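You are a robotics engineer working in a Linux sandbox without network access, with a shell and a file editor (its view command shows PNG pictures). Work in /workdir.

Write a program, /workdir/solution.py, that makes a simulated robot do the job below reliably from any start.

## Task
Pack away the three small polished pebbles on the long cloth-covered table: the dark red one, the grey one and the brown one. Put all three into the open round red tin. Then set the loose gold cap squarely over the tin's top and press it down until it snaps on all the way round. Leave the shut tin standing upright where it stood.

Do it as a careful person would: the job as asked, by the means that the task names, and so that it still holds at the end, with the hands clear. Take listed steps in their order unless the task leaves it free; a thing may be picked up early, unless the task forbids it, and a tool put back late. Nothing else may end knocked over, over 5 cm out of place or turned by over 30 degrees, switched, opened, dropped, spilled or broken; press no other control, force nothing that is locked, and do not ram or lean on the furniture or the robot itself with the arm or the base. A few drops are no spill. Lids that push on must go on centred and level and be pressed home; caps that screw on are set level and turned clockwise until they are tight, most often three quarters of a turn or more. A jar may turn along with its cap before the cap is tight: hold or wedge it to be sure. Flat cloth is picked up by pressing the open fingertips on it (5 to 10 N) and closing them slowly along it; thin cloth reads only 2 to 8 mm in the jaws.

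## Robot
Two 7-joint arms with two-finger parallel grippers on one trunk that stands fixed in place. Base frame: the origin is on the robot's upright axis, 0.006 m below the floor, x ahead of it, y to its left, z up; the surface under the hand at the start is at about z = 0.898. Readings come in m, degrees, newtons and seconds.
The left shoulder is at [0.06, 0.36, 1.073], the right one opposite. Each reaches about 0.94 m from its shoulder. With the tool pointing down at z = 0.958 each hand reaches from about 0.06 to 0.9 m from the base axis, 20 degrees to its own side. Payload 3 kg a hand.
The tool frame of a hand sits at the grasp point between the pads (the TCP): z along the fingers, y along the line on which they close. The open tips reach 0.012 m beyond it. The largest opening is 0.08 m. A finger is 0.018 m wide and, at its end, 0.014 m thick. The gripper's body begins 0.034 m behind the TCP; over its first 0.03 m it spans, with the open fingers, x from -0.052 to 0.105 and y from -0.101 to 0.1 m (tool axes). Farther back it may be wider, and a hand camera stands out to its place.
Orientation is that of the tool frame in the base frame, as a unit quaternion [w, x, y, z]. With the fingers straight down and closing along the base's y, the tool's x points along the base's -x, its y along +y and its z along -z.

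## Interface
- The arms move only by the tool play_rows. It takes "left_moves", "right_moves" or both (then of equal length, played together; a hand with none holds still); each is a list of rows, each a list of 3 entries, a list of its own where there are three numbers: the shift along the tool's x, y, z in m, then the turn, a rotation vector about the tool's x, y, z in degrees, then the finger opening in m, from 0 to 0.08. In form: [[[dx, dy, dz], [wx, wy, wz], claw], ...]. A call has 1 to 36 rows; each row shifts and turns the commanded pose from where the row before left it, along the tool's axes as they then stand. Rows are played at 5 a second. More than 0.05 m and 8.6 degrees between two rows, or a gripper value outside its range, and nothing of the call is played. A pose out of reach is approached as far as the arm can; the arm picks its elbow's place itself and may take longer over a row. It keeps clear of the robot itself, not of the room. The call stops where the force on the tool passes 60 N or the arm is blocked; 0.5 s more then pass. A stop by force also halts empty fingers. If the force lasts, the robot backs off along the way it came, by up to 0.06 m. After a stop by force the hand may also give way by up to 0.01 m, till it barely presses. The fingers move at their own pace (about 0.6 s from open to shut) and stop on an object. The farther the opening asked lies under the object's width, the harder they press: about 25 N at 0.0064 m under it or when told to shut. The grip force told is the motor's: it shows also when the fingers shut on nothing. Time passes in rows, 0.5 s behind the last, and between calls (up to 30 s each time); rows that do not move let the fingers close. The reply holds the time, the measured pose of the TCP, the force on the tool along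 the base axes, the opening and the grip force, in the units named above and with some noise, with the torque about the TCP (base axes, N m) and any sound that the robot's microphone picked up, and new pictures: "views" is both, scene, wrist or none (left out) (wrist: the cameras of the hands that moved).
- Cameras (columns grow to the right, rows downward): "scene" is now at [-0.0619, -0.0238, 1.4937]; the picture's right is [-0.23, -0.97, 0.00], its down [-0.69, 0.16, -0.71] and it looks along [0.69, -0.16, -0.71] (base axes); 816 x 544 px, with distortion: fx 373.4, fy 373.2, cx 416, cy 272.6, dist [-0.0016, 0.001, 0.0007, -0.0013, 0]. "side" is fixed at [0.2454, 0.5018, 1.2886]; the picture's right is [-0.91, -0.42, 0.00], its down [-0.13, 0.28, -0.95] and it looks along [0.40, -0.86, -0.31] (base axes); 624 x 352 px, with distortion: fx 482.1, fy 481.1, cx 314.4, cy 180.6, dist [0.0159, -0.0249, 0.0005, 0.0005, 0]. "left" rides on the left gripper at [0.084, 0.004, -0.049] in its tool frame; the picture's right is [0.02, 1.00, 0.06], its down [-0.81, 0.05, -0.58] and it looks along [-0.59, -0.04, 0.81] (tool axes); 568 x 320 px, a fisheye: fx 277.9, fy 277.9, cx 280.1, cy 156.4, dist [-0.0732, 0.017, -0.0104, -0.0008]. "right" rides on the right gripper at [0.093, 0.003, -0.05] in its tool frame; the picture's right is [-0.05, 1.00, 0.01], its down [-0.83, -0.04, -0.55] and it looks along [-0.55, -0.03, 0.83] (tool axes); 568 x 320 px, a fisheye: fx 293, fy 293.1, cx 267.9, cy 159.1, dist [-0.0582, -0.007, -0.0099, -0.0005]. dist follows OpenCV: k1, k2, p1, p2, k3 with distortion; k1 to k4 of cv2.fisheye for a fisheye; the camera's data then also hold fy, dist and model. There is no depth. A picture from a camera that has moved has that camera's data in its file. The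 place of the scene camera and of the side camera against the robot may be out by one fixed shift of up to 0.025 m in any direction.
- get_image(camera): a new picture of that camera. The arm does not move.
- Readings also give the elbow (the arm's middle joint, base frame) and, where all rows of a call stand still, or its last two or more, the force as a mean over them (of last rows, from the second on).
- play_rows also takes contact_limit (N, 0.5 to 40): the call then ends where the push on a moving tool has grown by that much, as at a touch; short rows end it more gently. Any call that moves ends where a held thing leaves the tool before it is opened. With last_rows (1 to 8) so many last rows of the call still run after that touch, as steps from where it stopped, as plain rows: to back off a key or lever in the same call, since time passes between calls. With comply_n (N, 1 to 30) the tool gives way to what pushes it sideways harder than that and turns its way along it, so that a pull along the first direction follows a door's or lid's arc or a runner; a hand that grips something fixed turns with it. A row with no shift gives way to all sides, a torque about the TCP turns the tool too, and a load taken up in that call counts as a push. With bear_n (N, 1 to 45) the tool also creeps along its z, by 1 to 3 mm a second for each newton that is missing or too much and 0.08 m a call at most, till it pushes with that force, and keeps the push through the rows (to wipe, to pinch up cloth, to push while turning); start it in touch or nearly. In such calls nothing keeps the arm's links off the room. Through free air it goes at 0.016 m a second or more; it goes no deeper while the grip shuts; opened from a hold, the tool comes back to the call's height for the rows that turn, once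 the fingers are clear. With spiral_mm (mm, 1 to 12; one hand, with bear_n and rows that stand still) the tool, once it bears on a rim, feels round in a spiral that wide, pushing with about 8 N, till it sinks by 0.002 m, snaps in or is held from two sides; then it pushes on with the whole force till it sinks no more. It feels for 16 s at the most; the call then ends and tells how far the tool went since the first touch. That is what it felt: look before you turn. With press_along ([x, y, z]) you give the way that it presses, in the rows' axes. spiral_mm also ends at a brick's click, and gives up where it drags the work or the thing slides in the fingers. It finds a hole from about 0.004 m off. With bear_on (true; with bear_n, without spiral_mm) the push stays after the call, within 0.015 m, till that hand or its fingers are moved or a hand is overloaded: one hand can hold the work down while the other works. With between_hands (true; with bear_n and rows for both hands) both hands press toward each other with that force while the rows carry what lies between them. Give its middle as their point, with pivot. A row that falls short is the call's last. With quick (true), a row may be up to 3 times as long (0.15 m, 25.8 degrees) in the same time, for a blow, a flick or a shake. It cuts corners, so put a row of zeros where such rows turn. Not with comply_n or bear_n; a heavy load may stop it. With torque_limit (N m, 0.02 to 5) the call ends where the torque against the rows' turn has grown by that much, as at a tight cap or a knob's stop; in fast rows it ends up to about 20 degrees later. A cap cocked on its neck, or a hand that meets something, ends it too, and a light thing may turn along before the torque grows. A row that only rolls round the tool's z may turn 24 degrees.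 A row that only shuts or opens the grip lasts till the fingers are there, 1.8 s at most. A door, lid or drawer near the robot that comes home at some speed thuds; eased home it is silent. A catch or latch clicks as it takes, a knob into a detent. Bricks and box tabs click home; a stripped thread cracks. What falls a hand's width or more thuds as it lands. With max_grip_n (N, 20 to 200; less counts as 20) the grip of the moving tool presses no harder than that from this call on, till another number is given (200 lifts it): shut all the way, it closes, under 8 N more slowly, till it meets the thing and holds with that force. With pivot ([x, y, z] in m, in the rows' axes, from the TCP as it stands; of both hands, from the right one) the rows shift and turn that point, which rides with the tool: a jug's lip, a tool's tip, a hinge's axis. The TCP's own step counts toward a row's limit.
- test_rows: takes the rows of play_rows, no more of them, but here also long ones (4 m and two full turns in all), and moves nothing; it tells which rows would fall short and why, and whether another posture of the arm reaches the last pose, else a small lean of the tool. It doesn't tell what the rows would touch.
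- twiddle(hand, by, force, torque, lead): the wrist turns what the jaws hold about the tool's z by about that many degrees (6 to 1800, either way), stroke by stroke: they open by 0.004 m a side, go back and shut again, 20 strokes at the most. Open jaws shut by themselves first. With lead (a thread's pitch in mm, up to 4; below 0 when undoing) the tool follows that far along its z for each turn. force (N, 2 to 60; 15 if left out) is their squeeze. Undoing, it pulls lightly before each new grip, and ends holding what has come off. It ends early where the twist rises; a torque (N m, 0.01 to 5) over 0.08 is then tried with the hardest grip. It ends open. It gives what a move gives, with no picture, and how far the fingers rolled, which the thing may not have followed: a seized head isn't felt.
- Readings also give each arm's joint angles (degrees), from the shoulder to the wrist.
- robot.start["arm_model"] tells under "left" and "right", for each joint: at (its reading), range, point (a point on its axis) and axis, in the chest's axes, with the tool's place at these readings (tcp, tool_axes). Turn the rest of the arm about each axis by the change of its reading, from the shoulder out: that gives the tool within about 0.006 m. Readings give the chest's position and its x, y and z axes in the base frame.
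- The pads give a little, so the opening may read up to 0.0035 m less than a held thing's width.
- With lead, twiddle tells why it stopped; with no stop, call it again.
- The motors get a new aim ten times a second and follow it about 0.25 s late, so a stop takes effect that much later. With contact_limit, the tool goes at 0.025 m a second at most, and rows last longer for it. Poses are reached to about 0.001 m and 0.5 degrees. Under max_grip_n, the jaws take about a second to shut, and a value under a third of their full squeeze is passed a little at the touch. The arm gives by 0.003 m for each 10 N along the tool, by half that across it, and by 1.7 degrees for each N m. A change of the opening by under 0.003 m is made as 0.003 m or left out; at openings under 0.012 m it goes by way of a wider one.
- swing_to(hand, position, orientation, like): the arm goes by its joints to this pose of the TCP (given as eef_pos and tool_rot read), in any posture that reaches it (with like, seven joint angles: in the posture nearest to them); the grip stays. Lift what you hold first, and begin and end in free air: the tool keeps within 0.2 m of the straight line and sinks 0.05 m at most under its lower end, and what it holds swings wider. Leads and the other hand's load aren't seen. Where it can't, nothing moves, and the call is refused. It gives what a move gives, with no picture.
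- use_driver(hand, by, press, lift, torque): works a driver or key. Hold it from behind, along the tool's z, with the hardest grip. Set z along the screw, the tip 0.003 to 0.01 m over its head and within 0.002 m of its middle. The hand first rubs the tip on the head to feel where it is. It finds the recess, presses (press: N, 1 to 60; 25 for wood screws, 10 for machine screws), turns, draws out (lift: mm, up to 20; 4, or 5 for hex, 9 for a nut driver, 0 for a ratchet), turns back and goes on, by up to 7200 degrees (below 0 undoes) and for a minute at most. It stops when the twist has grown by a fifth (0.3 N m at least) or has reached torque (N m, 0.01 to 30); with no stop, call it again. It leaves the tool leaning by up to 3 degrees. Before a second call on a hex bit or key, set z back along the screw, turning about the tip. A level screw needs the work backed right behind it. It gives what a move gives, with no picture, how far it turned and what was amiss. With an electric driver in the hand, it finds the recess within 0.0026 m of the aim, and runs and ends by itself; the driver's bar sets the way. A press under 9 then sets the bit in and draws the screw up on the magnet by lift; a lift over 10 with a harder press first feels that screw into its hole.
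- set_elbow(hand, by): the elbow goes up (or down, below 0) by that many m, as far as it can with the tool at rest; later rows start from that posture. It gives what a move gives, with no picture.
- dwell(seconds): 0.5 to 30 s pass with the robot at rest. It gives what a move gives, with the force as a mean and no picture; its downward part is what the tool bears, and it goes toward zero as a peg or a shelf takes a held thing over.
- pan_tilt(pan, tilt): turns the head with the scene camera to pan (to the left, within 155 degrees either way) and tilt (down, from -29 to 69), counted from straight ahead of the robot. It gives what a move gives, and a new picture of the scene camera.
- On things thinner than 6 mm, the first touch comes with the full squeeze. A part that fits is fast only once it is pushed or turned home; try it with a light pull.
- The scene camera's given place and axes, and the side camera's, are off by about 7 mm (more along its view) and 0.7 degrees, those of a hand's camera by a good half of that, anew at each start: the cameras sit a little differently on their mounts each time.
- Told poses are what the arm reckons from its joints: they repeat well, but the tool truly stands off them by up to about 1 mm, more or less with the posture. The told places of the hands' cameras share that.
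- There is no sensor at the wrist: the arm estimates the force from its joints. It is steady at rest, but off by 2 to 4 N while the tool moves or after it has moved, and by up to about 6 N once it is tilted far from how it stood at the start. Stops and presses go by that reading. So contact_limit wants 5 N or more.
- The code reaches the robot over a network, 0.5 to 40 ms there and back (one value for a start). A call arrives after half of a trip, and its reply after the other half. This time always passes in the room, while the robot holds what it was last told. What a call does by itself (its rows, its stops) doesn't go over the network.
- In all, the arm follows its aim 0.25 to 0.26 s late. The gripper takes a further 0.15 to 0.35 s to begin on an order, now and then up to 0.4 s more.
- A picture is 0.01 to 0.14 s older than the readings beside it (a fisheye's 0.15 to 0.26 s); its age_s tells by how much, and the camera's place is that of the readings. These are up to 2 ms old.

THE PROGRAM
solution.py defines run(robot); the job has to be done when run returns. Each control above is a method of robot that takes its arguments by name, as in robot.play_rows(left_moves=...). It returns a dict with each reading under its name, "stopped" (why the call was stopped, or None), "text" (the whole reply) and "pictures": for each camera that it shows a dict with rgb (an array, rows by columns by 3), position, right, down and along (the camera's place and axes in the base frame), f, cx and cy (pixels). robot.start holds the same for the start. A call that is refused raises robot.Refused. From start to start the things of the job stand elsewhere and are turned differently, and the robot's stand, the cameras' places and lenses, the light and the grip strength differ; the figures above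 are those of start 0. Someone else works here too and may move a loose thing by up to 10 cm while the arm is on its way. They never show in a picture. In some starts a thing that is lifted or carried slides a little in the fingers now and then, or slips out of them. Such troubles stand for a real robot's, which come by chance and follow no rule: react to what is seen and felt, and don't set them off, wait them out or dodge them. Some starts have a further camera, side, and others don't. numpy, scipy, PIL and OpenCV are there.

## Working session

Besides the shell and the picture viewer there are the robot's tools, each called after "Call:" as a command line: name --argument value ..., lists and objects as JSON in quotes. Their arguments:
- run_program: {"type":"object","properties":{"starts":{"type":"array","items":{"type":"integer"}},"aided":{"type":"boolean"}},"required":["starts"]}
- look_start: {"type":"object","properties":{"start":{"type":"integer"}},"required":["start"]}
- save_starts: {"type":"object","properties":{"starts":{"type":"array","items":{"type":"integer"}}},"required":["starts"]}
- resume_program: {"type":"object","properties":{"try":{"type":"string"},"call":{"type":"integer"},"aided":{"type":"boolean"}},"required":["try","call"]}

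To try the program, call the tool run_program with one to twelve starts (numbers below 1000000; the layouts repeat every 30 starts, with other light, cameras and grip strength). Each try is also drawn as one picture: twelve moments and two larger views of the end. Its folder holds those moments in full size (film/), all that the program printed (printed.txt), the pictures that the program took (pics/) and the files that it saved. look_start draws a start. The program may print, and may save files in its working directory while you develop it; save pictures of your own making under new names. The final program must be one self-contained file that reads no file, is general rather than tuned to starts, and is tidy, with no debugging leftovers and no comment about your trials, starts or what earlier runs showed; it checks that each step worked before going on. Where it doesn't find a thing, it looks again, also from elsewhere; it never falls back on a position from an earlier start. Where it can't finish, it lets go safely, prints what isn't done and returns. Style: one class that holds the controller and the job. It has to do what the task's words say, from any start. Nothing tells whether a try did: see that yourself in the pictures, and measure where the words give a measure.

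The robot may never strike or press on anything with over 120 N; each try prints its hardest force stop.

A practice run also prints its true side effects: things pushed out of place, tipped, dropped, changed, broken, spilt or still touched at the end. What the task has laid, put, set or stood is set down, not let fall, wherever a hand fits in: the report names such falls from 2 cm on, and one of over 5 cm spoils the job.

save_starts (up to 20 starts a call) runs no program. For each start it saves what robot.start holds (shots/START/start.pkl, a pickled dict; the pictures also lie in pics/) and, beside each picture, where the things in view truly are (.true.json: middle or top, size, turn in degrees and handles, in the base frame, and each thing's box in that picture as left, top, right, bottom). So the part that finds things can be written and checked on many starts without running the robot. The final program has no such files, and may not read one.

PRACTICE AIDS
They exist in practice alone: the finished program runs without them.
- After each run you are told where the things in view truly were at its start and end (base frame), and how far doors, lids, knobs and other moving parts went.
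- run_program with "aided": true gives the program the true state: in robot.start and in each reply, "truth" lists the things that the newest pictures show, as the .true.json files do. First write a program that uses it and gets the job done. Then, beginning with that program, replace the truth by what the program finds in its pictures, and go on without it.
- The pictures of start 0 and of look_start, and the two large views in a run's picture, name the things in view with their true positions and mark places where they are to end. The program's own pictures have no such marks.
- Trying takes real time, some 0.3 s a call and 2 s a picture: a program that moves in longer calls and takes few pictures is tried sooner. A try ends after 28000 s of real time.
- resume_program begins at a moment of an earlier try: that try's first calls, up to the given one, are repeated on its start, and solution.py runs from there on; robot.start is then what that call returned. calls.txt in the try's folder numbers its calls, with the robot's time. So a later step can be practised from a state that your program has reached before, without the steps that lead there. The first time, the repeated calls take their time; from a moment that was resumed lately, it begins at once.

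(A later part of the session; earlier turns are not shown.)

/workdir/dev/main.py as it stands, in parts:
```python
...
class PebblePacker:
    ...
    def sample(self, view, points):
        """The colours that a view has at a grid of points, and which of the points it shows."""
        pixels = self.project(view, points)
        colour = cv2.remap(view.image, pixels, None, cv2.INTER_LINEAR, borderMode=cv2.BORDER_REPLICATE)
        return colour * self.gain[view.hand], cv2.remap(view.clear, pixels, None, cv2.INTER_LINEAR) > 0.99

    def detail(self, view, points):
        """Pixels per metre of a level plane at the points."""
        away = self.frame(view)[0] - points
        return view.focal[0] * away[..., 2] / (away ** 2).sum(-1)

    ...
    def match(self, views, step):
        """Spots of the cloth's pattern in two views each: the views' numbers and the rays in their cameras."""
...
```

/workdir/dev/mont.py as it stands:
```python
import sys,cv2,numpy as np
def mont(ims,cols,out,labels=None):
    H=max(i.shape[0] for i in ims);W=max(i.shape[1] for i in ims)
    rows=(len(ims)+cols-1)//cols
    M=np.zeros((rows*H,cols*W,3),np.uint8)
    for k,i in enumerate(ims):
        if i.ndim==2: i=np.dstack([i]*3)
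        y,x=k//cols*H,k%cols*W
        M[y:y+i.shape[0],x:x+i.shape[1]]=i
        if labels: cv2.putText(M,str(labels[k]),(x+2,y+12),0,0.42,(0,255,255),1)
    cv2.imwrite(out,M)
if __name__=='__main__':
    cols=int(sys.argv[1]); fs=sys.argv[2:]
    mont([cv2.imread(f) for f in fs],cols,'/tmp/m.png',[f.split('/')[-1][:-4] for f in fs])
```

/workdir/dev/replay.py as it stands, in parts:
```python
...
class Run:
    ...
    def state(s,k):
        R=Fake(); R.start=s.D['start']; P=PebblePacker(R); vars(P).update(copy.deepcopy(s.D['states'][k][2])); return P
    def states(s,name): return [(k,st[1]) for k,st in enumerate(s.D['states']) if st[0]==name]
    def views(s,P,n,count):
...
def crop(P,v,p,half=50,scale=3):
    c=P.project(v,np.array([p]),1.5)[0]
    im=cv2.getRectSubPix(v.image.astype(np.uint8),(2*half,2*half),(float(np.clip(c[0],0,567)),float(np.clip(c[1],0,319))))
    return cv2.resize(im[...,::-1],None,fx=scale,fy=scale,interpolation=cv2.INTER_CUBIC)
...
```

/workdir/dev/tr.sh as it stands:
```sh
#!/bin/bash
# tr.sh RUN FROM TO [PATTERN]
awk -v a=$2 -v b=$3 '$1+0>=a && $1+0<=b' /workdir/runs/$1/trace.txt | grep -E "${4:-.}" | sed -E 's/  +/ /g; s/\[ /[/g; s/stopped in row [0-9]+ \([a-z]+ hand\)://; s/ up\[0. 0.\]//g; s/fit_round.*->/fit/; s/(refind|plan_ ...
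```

Call:
run_program --starts '[60,61,62,63,64,66,67,69,71,74,78,79]'

```text
start 60: the program ran to its end; ended at 343 s after 199 calls; force stops 0; side effects: none; picture: runs/015_start60/film.png
truly, at the start (base frame, m): garnet pebble middle [0.621, -0.072, 0.907], turned -171.0 degrees; tea tin middle [0.601, -0.315, 0.938], turned -38.0 degrees; quartz pebble middle [0.551, -0.223, 0.906], turned -47.0 degrees; jasper pebble middle [0.656, 0.032, 0.906], turned 34.0 degrees; sewing machine start button middle [0.635, -0.659, 1.059], slid to -0.0 (shut 0.0, open 0.003); sewing machine presser foot lever middle [0.66, -0.628, 1.015], slid to 0.0 (shut 0.0, open 0.014); lid middle [0.663, -0.244, 0.905], turned -9.0 degrees; sewing machine needle bar middle [0.667, -0.664, 1.016], slid to 0.0 (shut 0.0, open 0.019)
truly, at the end (base frame, m): garnet pebble middle [0.584, -0.317, 0.911], turned -86.0 degrees; tea tin middle [0.6, -0.314, 0.938], turned -38.0 degrees; quartz pebble middle [0.607, -0.307, 0.91], turned -84.0 degrees; jasper pebble middle [0.602, -0.329, 0.915], turned 35.0 degrees; lid middle [0.6, -0.314, 0.973], turned -12.0 degrees; key ring middle [0.683, 0.414, 0.932], turned 19.0 degrees; book middle [0.671, 0.449, 0.914], turned -9.0 degrees; sewing machine start button middle [0.635, -0.659, 1.059], slid to -0.0 (shut 0.0, open 0.003); book middle [0.685, 0.432, 0.903], turned -13.0 degrees; book middle [0.709, 0.425, 0.925], turned -16.0 degrees; stiff felt patch middle [0.467, -0.653, 0.899], turned 31.0 degrees; sewing machine presser foot lever middle [0.66, -0.628, 1.015], slid to 0.0 (shut 0.0, open 0.014)
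truly, parts that move: sewing machine start button slides from 0 (shut) to 3 (open) mm: -0 at the start, -0 to -0 on the way, -0 at the end; sewing machine presser foot lever slides from 0 (shut) to 14 (open) mm: 0 at the start, 0 to 0 on the way, 0 at the end; sewing machine needle bar slides from 0 (shut) to 19 (open) mm: 0 at the start, 0 to 0 on the way, 0 at the end; copper round bell turns from -14 (shut) to 14 (open) degrees: -0 at the start, -0 to -0 on the way, -0 at the end; wall switch craft lamp rocker turns from -5 (shut) to 5 (open) degrees: 5 at the start, 5 to 5 on the way, 5 at the end; wall switch living lamp rocker turns from -5 (shut) to 5 (open) degrees: 5 at the start, 5 to 5 on the way, 5 at the end; floor heating thermostat plus button slides from 0 (shut) to 3 (open) mm: -0 at the start, -0 to -0 on the way, -0 at the end; floor heating thermostat minus button slides from 0 (shut) to 3 (open) mm: -0 at the start, -0 to -0 on the way, -0 at the end
The three pebbles are in the tin and its cap has snapped on.
cpu 36 s, robot 343 s, 199 calls

start 61: the program ran to its end; ended at 363 s after 202 calls; force stops 0; side effects: none; picture: runs/015_start61/film.png
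truly, at the start (base frame, m): garnet pebble middle [0.612, -0.132, 1.012], turned 19.0 degrees; tea tin middle [0.689, 0.013, 1.05], turned 29.0 degrees; quartz pebble middle [0.452, -0.252, 1.011], turned -84.0 degrees; jasper pebble middle [0.529, 0.182, 1.012], turned -70.0 degrees; lid middle [0.68, -0.27, 1.012], turned -9.0 degrees
truly, at the end (base frame, m): garnet pebble middle [0.697, 0.028, 1.013], turned 104.0 degrees; tea tin middle [0.691, 0.013, 1.05], turned 30.0 degrees; quartz pebble middle [0.699, -0.001, 1.016], turned 115.0 degrees; jasper pebble middle [0.677, 0.005, 1.018], turned 87.0 degrees; book middle [0.631, 0.468, 1.024], turned 25.0 degrees; key ring middle [0.669, 0.443, 1.044], turned 53.0 degrees; book middle [0.655, 0.462, 1.009], turned 21.0 degrees; book middle [0.685, 0.471, 1.036], turned 18.0 degrees
truly, parts that move: wall switch craft lamp rocker turns from -5 (shut) to 5 (open) degrees: 5 at the start, 5 to 5 on the way, 5 at the end; wall switch living lamp rocker turns from -5 (shut) to 5 (open) degrees: 5 at the start, 5 to 5 on the way, 5 at the end; floor heating thermostat plus button slides from 0 (shut) to 3 (open) mm: -0 at the start, -0 to -0 on the way, -0 at the end; floor heating thermostat minus button slides from 0 (shut) to 3 (open) mm: -0 at the start, -0 to -0 on the way, -0 at the end; air conditioning thermostat plus button slides from 0 (shut) to 3 (open) mm: -0 at the start, -0 to -0 on the way, -0 at the end; sewing machine presser foot lever slides from 0 (shut) to 15 (open) mm: 0 at the start, 0 to 0 on the way, 0 at the end; sewing machine start button slides from 0 (shut) to 3 (open) mm: -0 at the start, -0 to -0 on the way, -0 at the end
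The three pebbles are in the tin and its cap has snapped on.
cpu 35 s, robot 363 s, 202 calls

start 62: the program ran to its end; ended at 411 s after 236 calls; force stops 0; side effects: none; picture: runs/015_start62/film.png
truly, at the start (base frame, m): garnet pebble middle [0.536, 0.067, 1.002], turned -121.0 degrees; tea tin middle [0.528, -0.013, 1.038], turned 167.0 degrees; quartz pebble middle [0.543, 0.157, 1.001], turned -108.0 degrees; jasper pebble middle [0.761, 0.102, 1.002], turned -178.0 degrees; key ring middle [0.659, 0.512, 1.031], turned 2.0 degrees; lid middle [0.735, -0.192, 1.001], turned 5.0 degrees; book middle [0.69, 0.515, 1.024], turned -33.0 degrees; floor heating thermostat power button middle [0.925, 0.508, 1.343], slid to -0.0 (shut 0.0, open 0.003); letter middle [0.787, 0.24, 0.993], its own corners [[0.72, 0.128, 0.993], [0.853, 0.128, 0.993], [0.854, 0.351, 0.993], [0.721, 0.351, 0.993]], 100% lying open; book middle [0.668, 0.532, 0.999], turned -30.0 degrees; book middle [0.659, 0.555, 1.012], turned -26.0 degrees
truly, at the end (base frame, m): garnet pebble middle [0.519, -0.003, 1.006], turned 78.0 degrees; tea tin middle [0.53, -0.014, 1.038], turned 165.0 degrees; quartz pebble middle [0.542, -0.007, 1.006], turned -79.0 degrees; jasper pebble middle [0.528, -0.028, 1.006], turned 30.0 degrees; lid middle [0.53, -0.014, 1.079], turned 4.0 degrees; key ring middle [0.659, 0.512, 1.031], turned 2.0 degrees; book middle [0.69, 0.515, 1.024], turned -33.0 degrees
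truly, parts that move: floor heating thermostat power button slides from 0 (shut) to 3 (open) mm: -0 at the start, -0 to -0 on the way, -0 at the end; sewing machine presser foot lever slides from 0 (shut) to 15 (open) mm: 0 at the start, 0 to 0 on the way, 0 at the end; sewing machine start button slides from 0 (shut) to 3 (open) mm: -0 at the start, -0 to -0 on the way, -0 at the end; sewing machine needle bar slides from 0 (shut) to 21 (open) mm: 0 at the start, 0 to 0 on the way, 0 at the end
Setback: the red or brown pebble slipped out of the fingers
The three pebbles are in the tin and its cap has snapped on.
cpu 44 s, robot 411 s, 236 calls

start 63: the program ran to its end; ended at 362 s after 209 calls; force stops 0; side effects: none; picture: runs/015_start63/film.png
truly, at the start (base frame, m): garnet pebble middle [0.625, -0.179, 0.882], turned 118.0 degrees; tea tin middle [0.581, 0.106, 0.912], turned 134.0 degrees; quartz pebble middle [0.674, 0.219, 0.881], turned -145.0 degrees; jasper pebble middle [0.633, 0.191, 0.882], turned 157.0 degrees; wall switch craft lamp rocker middle [0.909, 0.387, 1.212], turned to 5.0 degrees (shut -5.0, open 5.0); wall switch living lamp rocker middle [0.907, 0.416, 1.212], turned to 5.0 degrees (shut -5.0, open 5.0); floor heating thermostat plus button middle [0.899, 0.462, 1.183], slid to -0.0 (shut 0.0, open 0.003); lid middle [0.751, -0.135, 0.881], turned 1.0 degrees; key ring middle [0.706, 0.479, 0.908], turned 36.0 degrees; book middle [0.726, 0.497, 0.901], turned 1.0 degrees; book middle [0.685, 0.509, 0.891], turned 8.0 degrees; book middle [0.702, 0.497, 0.879], turned 4.0 degrees; large round bell middle [0.855, 0.614, 1.267], turned to 0.0 degrees (shut -14.0, open 14.0); letter middle [0.788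, 0.267, 0.874], its own corners [[0.735, 0.165, 0.874], [0.851, 0.172, 0.874], [0.841, 0.368, 0.874], [0.724, 0.362, 0.874]], 100% lying open; charging pad middle [0.867, -0.267, 0.88], turned 5.0 degrees; diary middle [0.844, 0.469, 0.884], turned 2.0 degrees
truly, at the end (base frame, m): garnet pebble middle [0.592, 0.106, 0.885], turned 120.0 degrees; tea tin middle [0.58, 0.105, 0.912], turned 136.0 degrees; quartz pebble middle [0.575, 0.092, 0.885], turned -35.0 degrees; jasper pebble middle [0.573, 0.119, 0.887], turned -154.0 degrees; lid middle [0.58, 0.105, 0.946], turned 72.0 degrees; stiff felt patch middle [0.562, -0.548, 0.876], turned -35.0 degrees
truly, parts that move: wall switch craft lamp rocker turns from -5 (shut) to 5 (open) degrees: 5 at the start, 5 to 5 on the way, 5 at the end; wall switch living lamp rocker turns from -5 (shut) to 5 (open) degrees: 5 at the start, 5 to 5 on the way, 5 at the end; floor heating thermostat plus button slides from 0 (shut) to 3 (open) mm: -0 at the start, -0 to -0 on the way, -0 at the end; large round bell turns from -14 (shut) to 14 (open) degrees: 0 at the start, 0 to 0 on the way, 0 at the end; floor heating thermostat minus button slides from 0 (shut) to 3 (open) mm: -0 at the start, -0 to -0 on the way, -0 at the end; floor heating thermostat power button slides from 0 (shut) to 3 (open) mm: -0 at the start, -0 to -0 on the way, -0 at the end; air conditioning thermostat plus button slides from 0 (shut) to 3 (open) mm: -0 at the start, -0 to -0 on the way, -0 at the end; sewing machine presser foot lever slides from 0 (shut) to 14 (open) mm: 0 at the start, 0 to 0 on the way, 0 at the end
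The three pebbles are in the tin and its cap has snapped on.
cpu 35 s, robot 362 s, 209 calls

start 64: the program ran to its end; ended at 346 s after 198 calls; force stops 0; side effects: none; picture: runs/015_start64/film.png
truly, at the start (base frame, m): garnet pebble middle [0.636, -0.2, 0.898], turned -25.0 degrees; tea tin middle [0.675, 0.175, 0.926], turned -112.0 degrees; quartz pebble middle [0.534, 0.365, 0.897], turned -35.0 degrees; jasper pebble middle [0.593, 0.384, 0.897], turned -64.0 degrees; key ring middle [0.611, 0.565, 0.924], turned -22.0 degrees; book middle [0.64, 0.556, 0.917], turned -57.0 degrees; wall switch craft lamp rocker middle [0.849, 0.474, 1.233], turned to 5.0 degrees (shut -5.0, open 5.0); wall switch living lamp rocker middle [0.846, 0.504, 1.233], turned to 5.0 degrees (shut -5.0, open 5.0); floor heating thermostat minus button middle [0.836, 0.575, 1.203], slid to -0.0 (shut 0.0, open 0.003); book middle [0.626, 0.578, 0.894], turned -54.0 degrees; book middle [0.628, 0.6, 0.906], turned -50.0 degrees; floor heating thermostat power button middle [0.833, 0.599, 1.203], slid to -0.0 (shut 0.0, open 0.003); letter middle [0.727, 0.351, 0.889], its own corners [[0.674, 0.247, 0.889], [0.793, 0.255, 0.889], [0.779, 0.454, 0.889], [0.661, 0.446, 0.889]], 100% lying open; air conditioning thermostat plus button middle [0.829, 0.642, 1.193], slid to -0.0 (shut 0.0, open 0.003); lid middle [0.698, -0.051, 0.896], turned 4.0 degrees; diary middle [0.781, 0.557, 0.899], turned 3.0 degrees
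truly, at the end (base frame, m): garnet pebble middle [0.669, 0.186, 0.912], turned -153.0 degrees; tea tin middle [0.675, 0.174, 0.926], turned -111.0 degrees; quartz pebble middle [0.686, 0.175, 0.902], turned -83.0 degrees; jasper pebble middle [0.663, 0.171, 0.901], turned -81.0 degrees; stiff felt patch middle [0.587, -0.465, 0.891], turned 61.0 degrees; sewing machine start button middle [0.74, -0.474, 1.051], slid to -0.0 (shut 0.0, open 0.003); lid middle [0.675, 0.174, 0.958], turned 2.0 degrees; key ring middle [0.611, 0.565, 0.924], turned -22.0 degrees; stiff felt patch middle [0.549, -0.601, 0.891], turned 12.0 degrees; sewing machine presser foot lever middle [0.76, -0.439, 1.007], slid to 0.0 (shut 0.0, open 0.014); book middle [0.64, 0.556, 0.917], turned -57.0 degrees
truly, parts that move: wall switch craft lamp rocker turns from -5 (shut) to 5 (open) degrees: 5 at the start, 5 to 5 on the way, 5 at the end; wall switch living lamp rocker turns from -5 (shut) to 5 (open) degrees: 5 at the start, 5 to 5 on the way, 5 at the end; floor heating thermostat minus button slides from 0 (shut) to 3 (open) mm: -0 at the start, -0 to -0 on the way, -0 at the end; floor heating thermostat power button slides from 0 (shut) to 3 (open) mm: -0 at the start, -0 to -0 on the way, -0 at the end; air conditioning thermostat plus button slides from 0 (shut) to 3 (open) mm: -0 at the start, -0 to -0 on the way, -0 at the end; large round bell turns from -14 (shut) to 14 (open) degrees: 0 at the start, 0 to 0 on the way, 0 at the end; sewing machine start button slides from 0 (shut) to 3 (open) mm: -0 at the start, -0 to -0 on the way, -0 at the end; sewing machine presser foot lever slides from 0 (shut) to 14 (open) mm: 0 at the start, 0 to 0 on the way, 0 at the end
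The three pebbles are in the tin and its cap has snapped on.
cpu 35 s, robot 346 s, 198 calls

start 66: the program ran to its end; ended at 1000 s after 525 calls; force stops 0; side effects: stone garnet on the floor; picture: runs/015_start66/film.png
truly, at the start (base frame, m): garnet pebble middle [0.643, 0.066, 0.992], turned -156.0 degrees; tea tin middle [0.588, -0.162, 1.026], turned 134.0 degrees; quartz pebble middle [0.681, 0.205, 0.991], turned -79.0 degrees; jasper pebble middle [0.837, 0.083, 0.992], turned 53.0 degrees; sewing machine start button middle [0.758, -0.597, 1.16], slid to -0.0 (shut 0.0, open 0.003); letter middle [0.814, 0.307, 0.983], its own corners [[0.748, 0.198, 0.983], [0.878, 0.197, 0.983], [0.881, 0.416, 0.983], [0.75, 0.418, 0.983]], 100% lying open; stiff felt patch middle [0.513, -0.554, 0.985], turned -11.0 degrees
truly, at the end (base frame, m): garnet pebble middle [-0.187, -0.355, 0.005], turned 49.0 degrees; tea tin middle [0.59, -0.155, 1.026], turned 134.0 degrees; quartz pebble middle [0.601, -0.149, 0.996], turned 19.0 degrees; jasper pebble middle [0.58, -0.165, 0.996], turned -178.0 degrees; stiff felt patch middle [0.513, -0.554, 0.985], turned -11.0 degrees
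truly, parts that move: sewing machine start button slides from 0 (shut) to 3 (open) mm: -0 at the start, -0 to -0 on the way, -0 at the end; wall switch craft lamp rocker turns from -5 (shut) to 5 (open) degrees: 5 at the start, 5 to 5 on the way, 5 at the end; wall switch living lamp rocker turns from -5 (shut) to 5 (open) degrees: 5 at the start, 5 to 5 on the way, 5 at the end; copper round bell turns from -14 (shut) to 14 (open) degrees: -0 at the start, -0 to -0 on the way, -0 at the end; sewing machine presser foot lever slides from 0 (shut) to 15 (open) mm: 0 at the start, 0 to 0 on the way, 0 at the end; sewing machine needle bar slides from 0 (shut) to 21 (open) mm: 0 at the start, 0 to 0 on the way, 0 at the end
Setback: the red or brown pebble slipped out of the fingers
Setback: not all of the pebbles were found
Setback: not all of the pebbles were found
Setback: not all of the pebbles were found
Setback: not all of the pebbles were found
Setback: not all of the pebbles were found
Setback: not all of the pebbles were found
Setback: not all of the pebbles were found
Setback: not all of the pebbles were found
Setback: not all of the pebbles were found
Setback: not all of the pebbles were found
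Setback: not all of the pebbles were found
Setback: not all of the pebbles were found
Setback: not all of the pebbles were found
Setback: not all of the pebbles were found
Not done: the tin is not seen to be shut; pebbles left out: 1.
cpu 159 s, robot 1000 s, 525 calls

start 67: the program ran to its end; ended at 346 s after 196 calls; force stops 0; side effects: none; picture: runs/015_start67/film.png
truly, at the start (base frame, m): garnet pebble middle [0.828, 0.113, 0.929], turned -71.0 degrees; tea tin middle [0.604, -0.12, 0.963], turned -25.0 degrees; quartz pebble middle [0.864, 0.079, 0.928], turned 60.0 degrees; jasper pebble middle [0.677, 0.306, 0.928], turned 154.0 degrees; wall switch craft lamp rocker middle [0.93, 0.446, 1.272], turned to 5.0 degrees (shut -5.0, open 5.0); wall switch living lamp rocker middle [0.928, 0.477, 1.272], turned to 5.0 degrees (shut -5.0, open 5.0); floor heating thermostat plus button middle [0.922, 0.525, 1.241], slid to -0.0 (shut 0.0, open 0.003); floor heating thermostat minus button middle [0.921, 0.55, 1.241], slid to -0.0 (shut 0.0, open 0.003); floor heating thermostat power button middle [0.919, 0.575, 1.241], slid to -0.0 (shut 0.0, open 0.003)
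truly, at the end (base frame, m): garnet pebble middle [0.616, -0.134, 0.93], turned -133.0 degrees; tea tin middle [0.604, -0.12, 0.963], turned -25.0 degrees; quartz pebble middle [0.595, -0.132, 0.932], turned -67.0 degrees; jasper pebble middle [0.604, -0.108, 0.934], turned 124.0 degrees; lid middle [0.604, -0.12, 1.0], turned 10.0 degrees; stiff felt patch middle [0.616, -0.512, 0.922], turned -44.0 degrees
truly, parts that move: wall switch craft lamp rocker turns from -5 (shut) to 5 (open) degrees: 5 at the start, 5 to 5 on the way, 5 at the end; wall switch living lamp rocker turns from -5 (shut) to 5 (open) degrees: 5 at the start, 5 to 5 on the way, 5 at the end; floor heating thermostat plus button slides from 0 (shut) to 3 (open) mm: -0 at the start, -0 to -0 on the way, -0 at the end; floor heating thermostat minus button slides from 0 (shut) to 3 (open) mm: -0 at the start, -0 to -0 on the way, -0 at the end; floor heating thermostat power button slides from 0 (shut) to 3 (open) mm: -0 at the start, -0 to -0 on the way, -0 at the end; sewing machine start button slides from 0 (shut) to 3 (open) mm: -0 at the start, -0 to -0 on the way, -0 at the end; sewing machine presser foot lever slides from 0 (shut) to 14 (open) mm: 0 at the start, 0 to 0 on the way, 0 at the end; sewing machine needle bar slides from 0 (shut) to 19 (open) mm: 0 at the start, 0 to 0 on the way, 0 at the end
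The three pebbles are in the tin and its cap has snapped on.
cpu 36 s, robot 346 s, 196 calls

start 69: the program ran to its end; ended at 340 s after 192 calls; force stops 0; side effects: none; picture: runs/015_start69/film.png
truly, at the start (base frame, m): garnet pebble middle [0.819, -0.143, 0.909], turned -175.0 degrees; tea tin middle [0.625, -0.229, 0.938], turned -5.0 degrees; quartz pebble middle [0.567, -0.031, 0.908], turned -17.0 degrees; jasper pebble middle [0.672, 0.138, 0.908], turned 21.0 degrees; sewing machine start button middle [0.68, -0.648, 1.063], slid to -0.0 (shut 0.0, open 0.003); sewing machine presser foot lever middle [0.706, -0.616, 1.018], slid to 0.0 (shut 0.0, open 0.014); lid middle [0.723, -0.232, 0.907], turned -2.0 degrees
truly, at the end (base frame, m): garnet pebble middle [0.602, -0.231, 0.912], turned 90.0 degrees; tea tin middle [0.614, -0.238, 0.937], turned -5.0 degrees; quartz pebble middle [0.62, -0.243, 0.912], turned -98.0 degrees; jasper pebble middle [0.626, -0.243, 0.931], turned 87.0 degrees; lid middle [0.615, -0.237, 0.972], turned -1.0 degrees; key ring middle [0.721, 0.394, 0.936], turned 16.0 degrees; book middle [0.712, 0.43, 0.918], turned -12.0 degrees
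truly, parts that move: sewing machine start button slides from 0 (shut) to 3 (open) mm: -0 at the start, -0 to -0 on the way, -0 at the end; sewing machine presser foot lever slides from 0 (shut) to 14 (open) mm: 0 at the start, 0 to 0 on the way, 0 at the end; wall switch living lamp rocker turns from -5 (shut) to 5 (open) degrees: 5 at the start, 5 to 5 on the way, 5 at the end; floor heating thermostat plus button slides from 0 (shut) to 3 (open) mm: -0 at the start, -0 to -0 on the way, -0 at the end; floor heating thermostat minus button slides from 0 (shut) to 3 (open) mm: -0 at the start, -0 to -0 on the way, -0 at the end; copper round bell turns from -14 (shut) to 14 (open) degrees: -0 at the start, -0 to -0 on the way, -0 at the end; floor heating thermostat power button slides from 0 (shut) to 3 (open) mm: -0 at the start, -0 to -0 on the way, -0 at the end; air conditioning thermostat plus button slides from 0 (shut) to 3 (open) mm: -0 at the start, -0 to -0 on the way, -0 at the end
The three pebbles are in the tin and its cap has snapped on.
cpu 36 s, robot 340 s, 192 calls

start 71: the program ran to its end; ended at 330 s after 188 calls; force stops 0; side effects: none; picture: runs/015_start71/film.png
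truly, at the start (base frame, m): garnet pebble middle [0.609, -0.11, 0.985], turned -70.0 degrees; tea tin middle [0.583, -0.226, 1.018], turned -80.0 degrees; quartz pebble middle [0.75, 0.053, 0.984], turned -22.0 degrees; jasper pebble middle [0.457, -0.031, 0.984], turned 175.0 degrees; letter middle [0.724, 0.295, 0.975], its own corners [[0.663, 0.183, 0.975], [0.793, 0.188, 0.975], [0.784, 0.407, 0.975], [0.654, 0.401, 0.975]], 100% lying open; wall switch craft lamp rocker middle [0.86, 0.426, 1.351], turned to 5.0 degrees (shut -5.0, open 5.0); wall switch living lamp rocker middle [0.858, 0.46, 1.351], turned to 5.0 degrees (shut -5.0, open 5.0)
truly, at the end (base frame, m): garnet pebble middle [0.598, -0.226, 0.989], turned -77.0 degrees; tea tin middle [0.583, -0.224, 1.018], turned -83.0 degrees; quartz pebble middle [0.578, -0.213, 0.994], turned -12.0 degrees; jasper pebble middle [0.575, -0.237, 0.991], turned -4.0 degrees; lid middle [0.583, -0.224, 1.055], turned 3.0 degrees; stiff felt patch middle [0.529, -0.6, 0.977], turned -2.0 degrees; key ring middle [0.597, 0.617, 1.012], turned 4.0 degrees
truly, parts that move: wall switch craft lamp rocker turns from -5 (shut) to 5 (open) degrees: 5 at the start, 5 to 5 on the way, 5 at the end; wall switch living lamp rocker turns from -5 (shut) to 5 (open) degrees: 5 at the start, 5 to 5 on the way, 5 at the end; floor heating thermostat minus button slides from 0 (shut) to 3 (open) mm: -0 at the start, -0 to -0 on the way, -0 at the end; copper round bell turns from -14 (shut) to 14 (open) degrees: -0 at the start, -0 to -0 on the way, -0 at the end; floor heating thermostat power button slides from 0 (shut) to 3 (open) mm: -0 at the start, -0 to -0 on the way, -0 at the end; sewing machine presser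 foot lever slides from 0 (shut) to 15 (open) mm: 0 at the start, 0 to 0 on the way, 0 at the end; sewing machine start button slides from 0 (shut) to 3 (open) mm: -0 at the start, -0 to -0 on the way, -0 at the end; sewing machine needle bar slides from 0 (shut) to 21 (open) mm: 0 at the start, 0 to 0 on the way, 0 at the end
The three pebbles are in the tin and its cap has snapped on.
cpu 35 s, robot 330 s, 188 calls

start 74: the program ran to its end; ended at 345 s after 196 calls; force stops 0; side effects: none; picture: runs/015_start74/film.png
truly, at the start (base frame, m): garnet pebble middle [0.785, -0.174, 1.012], turned -90.0 degrees; tea tin middle [0.505, -0.049, 1.049], turned -175.0 degrees; quartz pebble middle [0.592, -0.2, 1.011], turned -164.0 degrees; jasper pebble middle [0.57, 0.172, 1.011], turned 7.0 degrees; sewing machine start button middle [0.631, -0.692, 1.184], slid to -0.0 (shut 0.0, open 0.003); sewing machine presser foot lever middle [0.66, -0.656, 1.135], slid to 0.0 (shut 0.0, open 0.016); lid middle [0.682, -0.222, 1.011], turned -7.0 degrees; charging pad middle [0.766, -0.393, 1.01], turned -4.0 degrees; sewing machine needle bar middle [0.668, -0.697, 1.136], slid to 0.0 (shut 0.0, open 0.021); charging pad plug middle [0.87, -0.56, 1.141], turned -94.0 degrees; stiff felt patch middle [0.443, -0.615, 1.004], turned -48.0 degrees; charging pad cord middle [0.829, -0.536, 1.031]
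truly, at the end (base frame, m): garnet pebble middle [0.503, -0.034, 1.016], turned -168.0 degrees; tea tin middle [0.505, -0.046, 1.049], turned -176.0 degrees; quartz pebble middle [0.52, -0.054, 1.015], turned -108.0 degrees; jasper pebble middle [0.489, -0.052, 1.016], turned 132.0 degrees; lid middle [0.505, -0.046, 1.091], turned -9.0 degrees; stiff felt patch middle [0.443, -0.615, 1.004], turned -48.0 degrees; key ring middle [0.644, 0.495, 1.043], turned -19.0 degrees; book middle [0.675, 0.488, 1.035], turned -54.0 degrees; book middle [0.657, 0.512, 1.009], turned -51.0 degrees; book middle [0.658, 0.536, 1.023], turned -47.0 degrees; sewing machine start button middle [0.631, -0.692, 1.184], slid to -0.0 (shut 0.0, open 0.003)
truly, parts that move: sewing machine start button slides from 0 (shut) to 3 (open) mm: -0 at the start, -0 to -0 on the way, -0 at the end; sewing machine presser foot lever slides from 0 (shut) to 16 (open) mm: 0 at the start, 0 to 0 on the way, 0 at the end; sewing machine needle bar slides from 0 (shut) to 21 (open) mm: 0 at the start, 0 to 0 on the way, 0 at the end; copper round bell turns from -14 (shut) to 14 (open) degrees: -0 at the start, -0 to -0 on the way, -0 at the end; floor heating thermostat power button slides from 0 (shut) to 3 (open) mm: -0 at the start, -0 to -0 on the way, -0 at the end; air conditioning thermostat plus button slides from 0 (shut) to 3 (open) mm: -0 at the start, -0 to -0 on the way, -0 at the end; air conditioning thermostat minus button slides from 0 (shut) to 3 (open) mm: -0 at the start, -0 to -0 on the way, -0 at the end
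The three pebbles are in the tin and its cap has snapped on.
cpu 36 s, robot 345 s, 196 calls

start 78: the program ran to its end; ended at 339 s after 194 calls; force stops 0; side effects: none; picture: runs/015_start78/film.png
truly, at the start (base frame, m): garnet pebble middle [0.545, -0.136, 0.922], turned 160.0 degrees; tea tin middle [0.549, 0.022, 0.954], turned 123.0 degrees; quartz pebble middle [0.75, -0.169, 0.921], turned 145.0 degrees; jasper pebble middle [0.753, -0.045, 0.921], turned 41.0 degrees; lid middle [0.659, -0.261, 0.921], turned -4.0 degrees; wall switch craft lamp rocker middle [0.898, 0.228, 1.261], turned to 5.0 degrees (shut -5.0, open 5.0)
truly, at the end (base frame, m): garnet pebble middle [0.542, 0.008, 0.926], turned -165.0 degrees; tea tin middle [0.549, 0.023, 0.954], turned 124.0 degrees; quartz pebble middle [0.563, 0.018, 0.928], turned 153.0 degrees; jasper pebble middle [0.55, 0.039, 0.927], turned 3.0 degrees; stiff felt patch middle [0.43, -0.62, 0.915], turned 35.0 degrees; book middle [0.671, 0.429, 0.931], turned 17.0 degrees; lid middle [0.549, 0.023, 0.99], turned -6.0 degrees; key ring middle [0.698, 0.402, 0.948], turned 45.0 degrees; book middle [0.691, 0.419, 0.919], turned 13.0 degrees; sewing machine start button middle [0.608, -0.693, 1.077], slid to -0.0 (shut 0.0, open 0.003); book middle [0.717, 0.424, 0.941], turned 10.0 degrees; sewing machine presser foot lever middle [0.634, -0.661, 1.033], slid to 0.0 (shut 0.0, open 0.014)
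truly, parts that move: wall switch craft lamp rocker turns from -5 (shut) to 5 (open) degrees: 5 at the start, 5 to 5 on the way, 5 at the end; copper round bell turns from -14 (shut) to 14 (open) degrees: -0 at the start, -0 to -0 on the way, -0 at the end; wall switch living lamp rocker turns from -5 (shut) to 5 (open) degrees: 5 at the start, 5 to 5 on the way, 5 at the end; air conditioning thermostat minus button slides from 0 (shut) to 3 (open) mm: -0 at the start, -0 to -0 on the way, -0 at the end; air conditioning thermostat power button slides from 0 (shut) to 3 (open) mm: -0 at the start, -0 to -0 on the way, -0 at the end; large round bell turns from -14 (shut) to 14 (open) degrees: 0 at the start, 0 to 0 on the way, 0 at the end; sewing machine presser foot lever slides from 0 (shut) to 14 (open) mm: 0 at the start, 0 to 0 on the way, 0 at the end; sewing machine start button slides from 0 (shut) to 3 (open) mm: -0 at the start, -0 to -0 on the way, -0 at the end
The three pebbles are in the tin and its cap has snapped on.
cpu 36 s, robot 338 s, 194 calls

start 79: the program ran to its end; ended at 367 s after 202 calls; force stops 0; side effects: none; picture: runs/015_start79/film.png
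truly, at the start (base frame, m): garnet pebble middle [0.642, 0.003, 0.898], turned 17.0 degrees; tea tin middle [0.801, -0.079, 0.925], turned 150.0 degrees; quartz pebble middle [0.807, 0.069, 0.897], turned 151.0 degrees; jasper pebble middle [0.633, 0.33, 0.897], turned -115.0 degrees; wall switch craft lamp rocker middle [0.858, 0.413, 1.228], turned to 5.0 degrees (shut -5.0, open 5.0); wall switch living lamp rocker middle [0.855, 0.443, 1.228], turned to 5.0 degrees (shut -5.0, open 5.0); copper round bell middle [0.813, 0.52, 1.274], turned to -0.0 degrees (shut -14.0, open 14.0); sewing machine start button middle [0.749, -0.519, 1.048], slid to -0.0 (shut 0.0, open 0.003); letter middle [0.737, 0.292, 0.89], its own corners [[0.685, 0.19, 0.889], [0.802, 0.198, 0.889], [0.789, 0.394, 0.889], [0.672, 0.387, 0.889]], 100% lying open; sewing machine presser foot lever middle [0.768, -0.484, 1.005], slid to 0.0 (shut 0.0, open 0.014); lid middle [0.722, -0.106, 0.896], turned 10.0 degrees; stiff felt patch middle [0.486, -0.503, 0.891], turned -17.0 degrees; air conditioning thermostat plus button middle [0.838, 0.579, 1.188], slid to -0.0 (shut 0.0, open 0.003); sewing machine needle bar middle [0.781, -0.518, 1.006], slid to 0.0 (shut 0.0, open 0.019); air conditioning thermostat minus button middle [0.836, 0.603, 1.188], slid to -0.0 (shut 0.0, open 0.003); key ring middle [0.595, 0.552, 0.923], turned 27.0 degrees
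truly, at the end (base frame, m): garnet pebble middle [0.81, -0.067, 0.898], turned -23.0 degrees; tea tin middle [0.804, -0.079, 0.925], turned 151.0 degrees; quartz pebble middle [0.803, -0.092, 0.9], turned -33.0 degrees; jasper pebble middle [0.794, -0.075, 0.91], turned -168.0 degrees; stiff felt patch middle [0.486, -0.503, 0.891], turned -17.0 degrees; key ring middle [0.595, 0.552, 0.923], turned 27.0 degrees; book middle [0.576, 0.585, 0.906], turned -1.0 degrees; book middle [0.618, 0.568, 0.916], turned -8.0 degrees; book middle [0.592, 0.571, 0.894], turned -5.0 degrees; sewing machine start button middle [0.749, -0.519, 1.048], slid to -0.0 (shut 0.0, open 0.003)
truly, parts that move: wall switch craft lamp rocker turns from -5 (shut) to 5 (open) degrees: 5 at the start, 5 to 5 on the way, 5 at the end; wall switch living lamp rocker turns from -5 (shut) to 5 (open) degrees: 5 at the start, 5 to 5 on the way, 5 at the end; copper round bell turns from -14 (shut) to 14 (open) degrees: -0 at the start, -0 to -0 on the way, -0 at the end; sewing machine start button slides from 0 (shut) to 3 (open) mm: -0 at the start, -0 to -0 on the way, -0 at the end; sewing machine presser foot lever slides from 0 (shut) to 14 (open) mm: 0 at the start, 0 to 0 on the way, 0 at the end; air conditioning thermostat plus button slides from 0 (shut) to 3 (open) mm: -0 at the start, -0 to -0 on the way, -0 at the end; sewing machine needle bar slides from 0 (shut) to 19 (open) mm: 0 at the start, 0 to 0 on the way, 0 at the end; air conditioning thermostat minus button slides from 0 (shut) to 3 (open) mm: -0 at the start, -0 to -0 on the way, -0 at the end
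The three pebbles are in the tin and its cap has snapped on.
cpu 35 s, robot 367 s, 202 calls
```

```bash
cd /workdir
for s in 66 62; do n=$(grep -m1 "slipped" runs/015_start$s/trace.txt | awk '{print $1}'); echo "== $s"; dev/tr.sh 015_start$s $((n-5)) $((n+1)) 'move|grip|refind|travel|!' 190; done; ./py - <<'E'
from replay import *
for s in ('015_start66','015_start62','014_start77'):
    r=Run(s)
    for i,(n,k,rep,T) in enumerate(r.log):
        if rep.get('stopped') and 'force on the tool' not in rep['stopped']:
            h='left' if 'left_moves' in k else 'right'
            print(s,i+1,len(k[h+'_moves']),rep['stopped'],rep[h+'_eef_pos'],rep[h+'_grip_width'],r.log[i-1][2][h+'_grasp_force'],rep.get('heard'))
ims=[cv2.imread('runs/015_start%d/film.png'%s)[600:] for s in (61,79)]
cv2.imwrite('/tmp/m.png',np.vstack(ims))
E
```

```text
== 66
 53 107.8 = move [0.6451 0.0659 0.9985 181.6245 -5. ] 0.003 -> True at [0.6454 0.0657 0.9985] F[-0.4 -0.8 2.2] w0.0519 
 55 110.1 = grip 0 -> None at [0.6454 0.0657 0.9986] F[-0.5 -0.7 2.2] w0.0209 
 56 112.0 = move [0.6451 0.0659 1.0335 181.6245 -5. ] 0.008 -> True at [0.6449 0.0658 1.0335] F[-2. 0.2 2.1] w0.0209 
 57 114.0 = move [0.6451 0.0659 1.1201 181.6245 -5. ] 0.02 -> True at [0.645 0.0659 1.1197] F[-0.1 0.5 0.3] w0.0209 
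 57 114.0 > travel [0.5874 -0.1614 1.0841 184.2355 0. ]
 58 115.2 ! travel RuntimeError('the red or brown pebble slipped out of the fingers')
 58 115.2 ! pack RuntimeError('the red or brown pebble slipped out of the fingers')
 58 115.2 ! advance RuntimeError('the red or brown pebble slipped out of the fingers')
 59 121.5 = move [0.38,-0.34,1.2833027968645259,0] 0.04 -> True at [0.3796 -0.34 1.2825] F[0.5 -0.3 0. ] w0.0000 thud
== 62
 48 98.8 = move [0.5413 0.0738 1.0343 230.1005 15. ] 0.005 -> True at [0.54 0.0741 1.0352] F[-0.8 0. 1.1] w0.0519 
 49 99.9 = move [0.5413 0.0738 1.0343 230.1005 15. ] -> True at [0.5414 0.0741 1.0345] F[-0.7 -0.1 -0.2] w0.0519 
 50 102.7 = move [0.5413 0.0738 1.0098 230.1005 15. ] 0.003 -> True at [0.5412 0.074 1.01 ] F[-1.7 1.7 0.5] w0.0519 
 52 105.1 = grip 0 -> None at [0.5417 0.0749 1.0168] F[-1.2 0.9 11.2] w0.0153 
 53 105.9 ! move RuntimeError('the red or brown pebble slipped out of the fingers')
 53 105.9 ! take RuntimeError('the red or brown pebble slipped out of the fingers')
 53 105.9 ! pack RuntimeError('the red or brown pebble slipped out of the fingers')
 53 105.9 ! advance RuntimeError('the red or brown pebble slipped out of the fingers')
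 54 108.0 = move [0.5414 0.0735 1.1344 230.4038 15.0664] 0.02 -> True at [0.5412 0.0739 1.1341] F[-1.3 -0.4 1.4] w0.0000 
015_start66 58 10 stopped in row 4 (right hand): the held thing left the tool; the commanded pose is now the measured one [0.6199, -0.0327, 1.1197] 0.0 53.1 thud
015_start62 53 7 stopped in row 3 (right hand): the held thing left the tool; the commanded pose is now the measured one [0.5414, 0.0735, 1.0283] 0.0 28.8 None
014_start77 324 15 stopped in row 9 (right hand): the held thing left the tool; the commanded pose is now the measured one [0.6188, 0.1343, 1.1115] 0.0472 53.8 None
```

View /tmp/m.png

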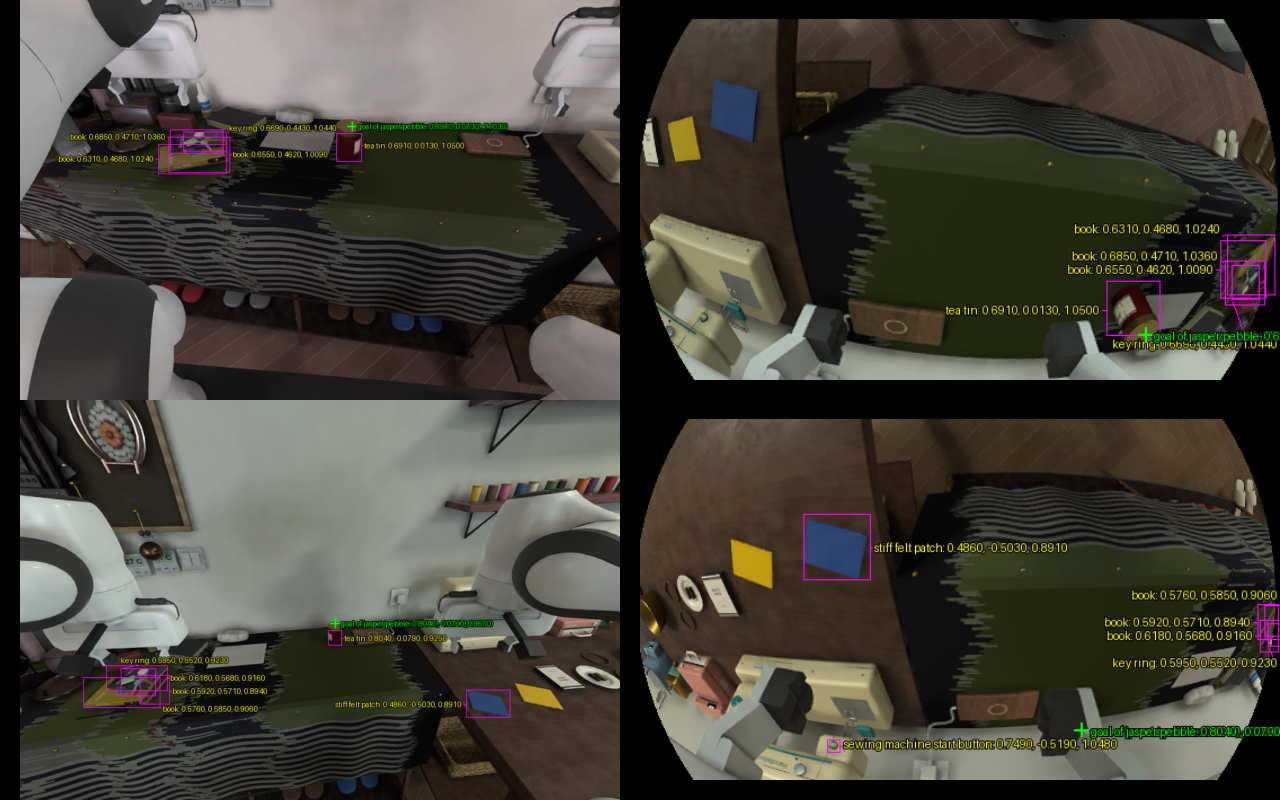

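```bash
cd /workdir && cat > dev/grips.py <<'E'
from replay import *
ims=[];lab=[]
for d in sorted(sum((glob.glob('runs/'+a) for a in sys.argv[1:]),[])):
    r=Run(d[5:]); out=[]
    L=open(d+'/trace.txt').read().split('\n')
    for l in L:
        m=re.match(r'\s*(\d+)\s+\S+\s+= grip 0 ->.* w(\S+)',l)
        if m and float(m[2])>0.01:
            i=int(m[1])-1; h='left' if 'left_moves' in r.log[i][1] else 'right'; w0=r.log[i][2][h+'_grip_width']
            j=i; pic=None; ws=[]
            while True:
                j+=1; n,k,rep,_=r.log[j]
                if n=='get_image':
                    if pic is None: pic=rep['pictures'][h]['rgb']
                    continue
                if k[h+'_moves'][-1][2]>w0 or rep[h+'_grip_width']<0.005: break
                ws.append(rep[h+'_grip_width'])
            b=i
            while r.log[b][1].get(h+'_moves',[[0,0,1]])[-1][2]<w0: b-=1
            out.append('w%.1f%+.1f F%.0f up%.1f'%(w0*1e3,(min(ws or [0])-w0)*1e3,r.log[i][2][h+'_grasp_force'],1e3*(r.log[i][2][h+'_eef_pos'][2]-r.log[b][2][h+'_eef_pos'][2])))
            if pic is not None and w0<0.04: ims.append(np.clip(pic[220:,215:345,::-1]*1.5,0,255).astype(np.uint8)); lab.append('%s %.0f'%(d[14:],w0*1e3))
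    print(d[5:],' | '.join(out))
mont(ims,10,'/tmp/m.png',lab)
E
./py dev/grips.py '011*' '014*' '015*' | cut -c1-150; ./py - <<'E'
from replay import *
ims=[];lab=[]
for s,n,c in (('015_start66',52,(0.6451,0.0659,0.993)),('015_start62',48,(0.5413,0.0738,1.002))):
    r=Run(s); P=r.state([k for k,m in r.states('refind') if m<=n][-1]); V=r.views(P,n,2)+[v for v in r.views(P,36,12) if P.detail(v,np.array(c))>650 and P.sample(v,np.array([[c]]))[1].all()][:4]
    ims+=[np.clip(crop(P,v,np.array(c),50 if i==1 else 25,2 if i==1 else 4)*1.8,0,255).astype(np.uint8) for i,v in enumerate(V)]; lab+=['%s %d'%(s[-2:],v.n) for v in V]
mont(ims,6,'/tmp/m2.png',lab)
E
```

```text
011_start31 w21.6+0.0 F51 up0.1 | w21.9+0.0 F51 up0.0 | w21.1+0.0 F51 up0.4 | w75.6+0.0 F51 up0.1 | w75.1+0.0 F51 up0.1 | w74.0+0.0 F51 up0.0 | w75.6+
011_start33 w22.0+0.0 F58 up0.0 | w18.0+0.0 F58 up0.0 | w18.0-3.5 F58 up0.0 | w60.5-0.5 F58 up0.1
011_start35 w18.1+0.0 F47 up0.3 | w19.3-0.1 F47 up0.0 | w20.5+0.0 F48 up2.1 | w64.7+0.0 F47 up0.1
011_start38 w21.1+0.0 F44 up0.3 | w20.8+0.0 F44 up0.0 | w28.2-0.1 F44 up0.0 | w63.8+0.0 F44 up0.0
011_start39 w20.4+0.0 F38 up0.0 | w18.3+0.0 F38 up4.2 | w22.1+0.0 F38 up0.5 | w60.9+0.0 F38 up0.0
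011_start40 w24.7+0.0 F20 up0.0 | w25.7+0.0 F20 up0.1 | w23.3+0.0 F21 up0.0 | w72.2+0.0 F21 up0.0
011_start41 w24.8+0.0 F49 up0.1 | w25.2+0.0 F49 up0.1 | w25.2+0.0 F49 up-0.8 | w67.7+0.0 F49 up0.0
011_start42 w33.0+0.0 F58 up0.0 | w22.4+0.0 F58 up0.1 | w23.8+0.0 F58 up0.3 | w74.2+0.0 F58 up-0.1 | w75.2+0.0 F58 up0.1 | w75.2+0.0 F58 up0.1 | w75.2
011_start43 w22.6+0.0 F39 up0.0 | w20.0+0.0 F39 up0.0 | w21.7+0.0 F39 up0.0 | w67.3+0.0 F39 up0.1
011_start45 w23.8+0.0 F55 up0.1 | w22.4+0.0 F55 up0.0 | w21.8+0.0 F55 up0.0 | w69.6+0.0 F55 up0.1
011_start46 w22.0+0.0 F30 up0.0 | w21.3+0.0 F29 up0.4 | w22.2-1.3 F29 up0.1 | w66.7+0.0 F29 up0.0
011_start49 w19.4+0.0 F37 up0.1 | w18.7+0.0 F37 up0.1 | w19.0+0.0 F37 up2.7 | w57.5+0.0 F37 up0.0
014_start72 w33.6+0.0 F21 up0.1 | w24.0+0.0 F21 up0.2 | w26.0-0.4 F20 up3.0 | w75.2+0.0 F21 up0.2
014_start77 w21.6-0.4 F58 up1.0 | w22.0+0.0 F58 up0.1 | w21.2+0.0 F58 up2.1 | w69.6-22.4 F58 up0.0 | w69.2+0.0 F58 up0.1
015_start60 w20.5+0.0 F38 up0.0 | w21.5-0.7 F38 up0.1 | w22.4+0.0 F38 up0.0 | w63.7-0.3 F38 up0.0
015_start61 w22.0+0.0 F31 up0.0 | w24.8+0.0 F31 up0.4 | w22.3+0.0 F31 up0.0 | w76.0-0.8 F31 up0.0
015_start62 w15.3-15.3 F29 up6.8 | w20.1-0.6 F28 up1.3 | w21.9+0.0 F29 up0.1 | w22.5-0.3 F29 up0.6 | w72.9-0.3 F29 up0.1
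015_start63 w17.2+0.0 F28 up0.3 | w17.4+0.0 F28 up0.0 | w19.3+0.0 F28 up0.1 | w60.9-0.4 F28 up0.1
015_start64 w25.8+0.0 F28 up0.1 | w21.3+0.0 F28 up0.1 | w19.8+0.0 F28 up0.0 | w59.3+0.0 F28 up-0.1
015_start66 w20.9+0.0 F53 up0.1 | w21.1-0.1 F53 up2.9 | w20.4-0.2 F53 up0.5
015_start67 w25.8-0.3 F51 up0.1 | w24.9+0.0 F50 up0.1 | w21.6+0.0 F51 up1.1 | w68.6+0.0 F51 up0.1
015_start69 w21.1+0.0 F46 up0.0 | w20.3+0.0 F46 up0.0 | w22.1+0.0 F46 up0.8 | w60.8+0.0 F46 up0.1
015_start71 w24.2+0.0 F63 up0.0 | w21.6+0.0 F63 up0.0 | w24.7+0.0 F63 up0.2 | w67.4+0.0 F63 up0.2
015_start74 w20.4+0.0 F44 up-0.1 | w22.4+0.0 F44 up0.2 | w20.7+0.0 F44 up-0.1 | w75.3+0.0 F44 up0.0
015_start78 w18.5+0.0 F59 up0.0 | w19.1+0.0 F59 up0.1 | w18.3+0.0 F60 up0.0 | w65.1+0.0 F59 up0.1
015_start79 w17.8+0.0 F60 up-0.2 | w18.0+0.0 F61 up0.0 | w21.8+0.0 F61 up0.1 | w57.2+0.0 F61 up0.1
```

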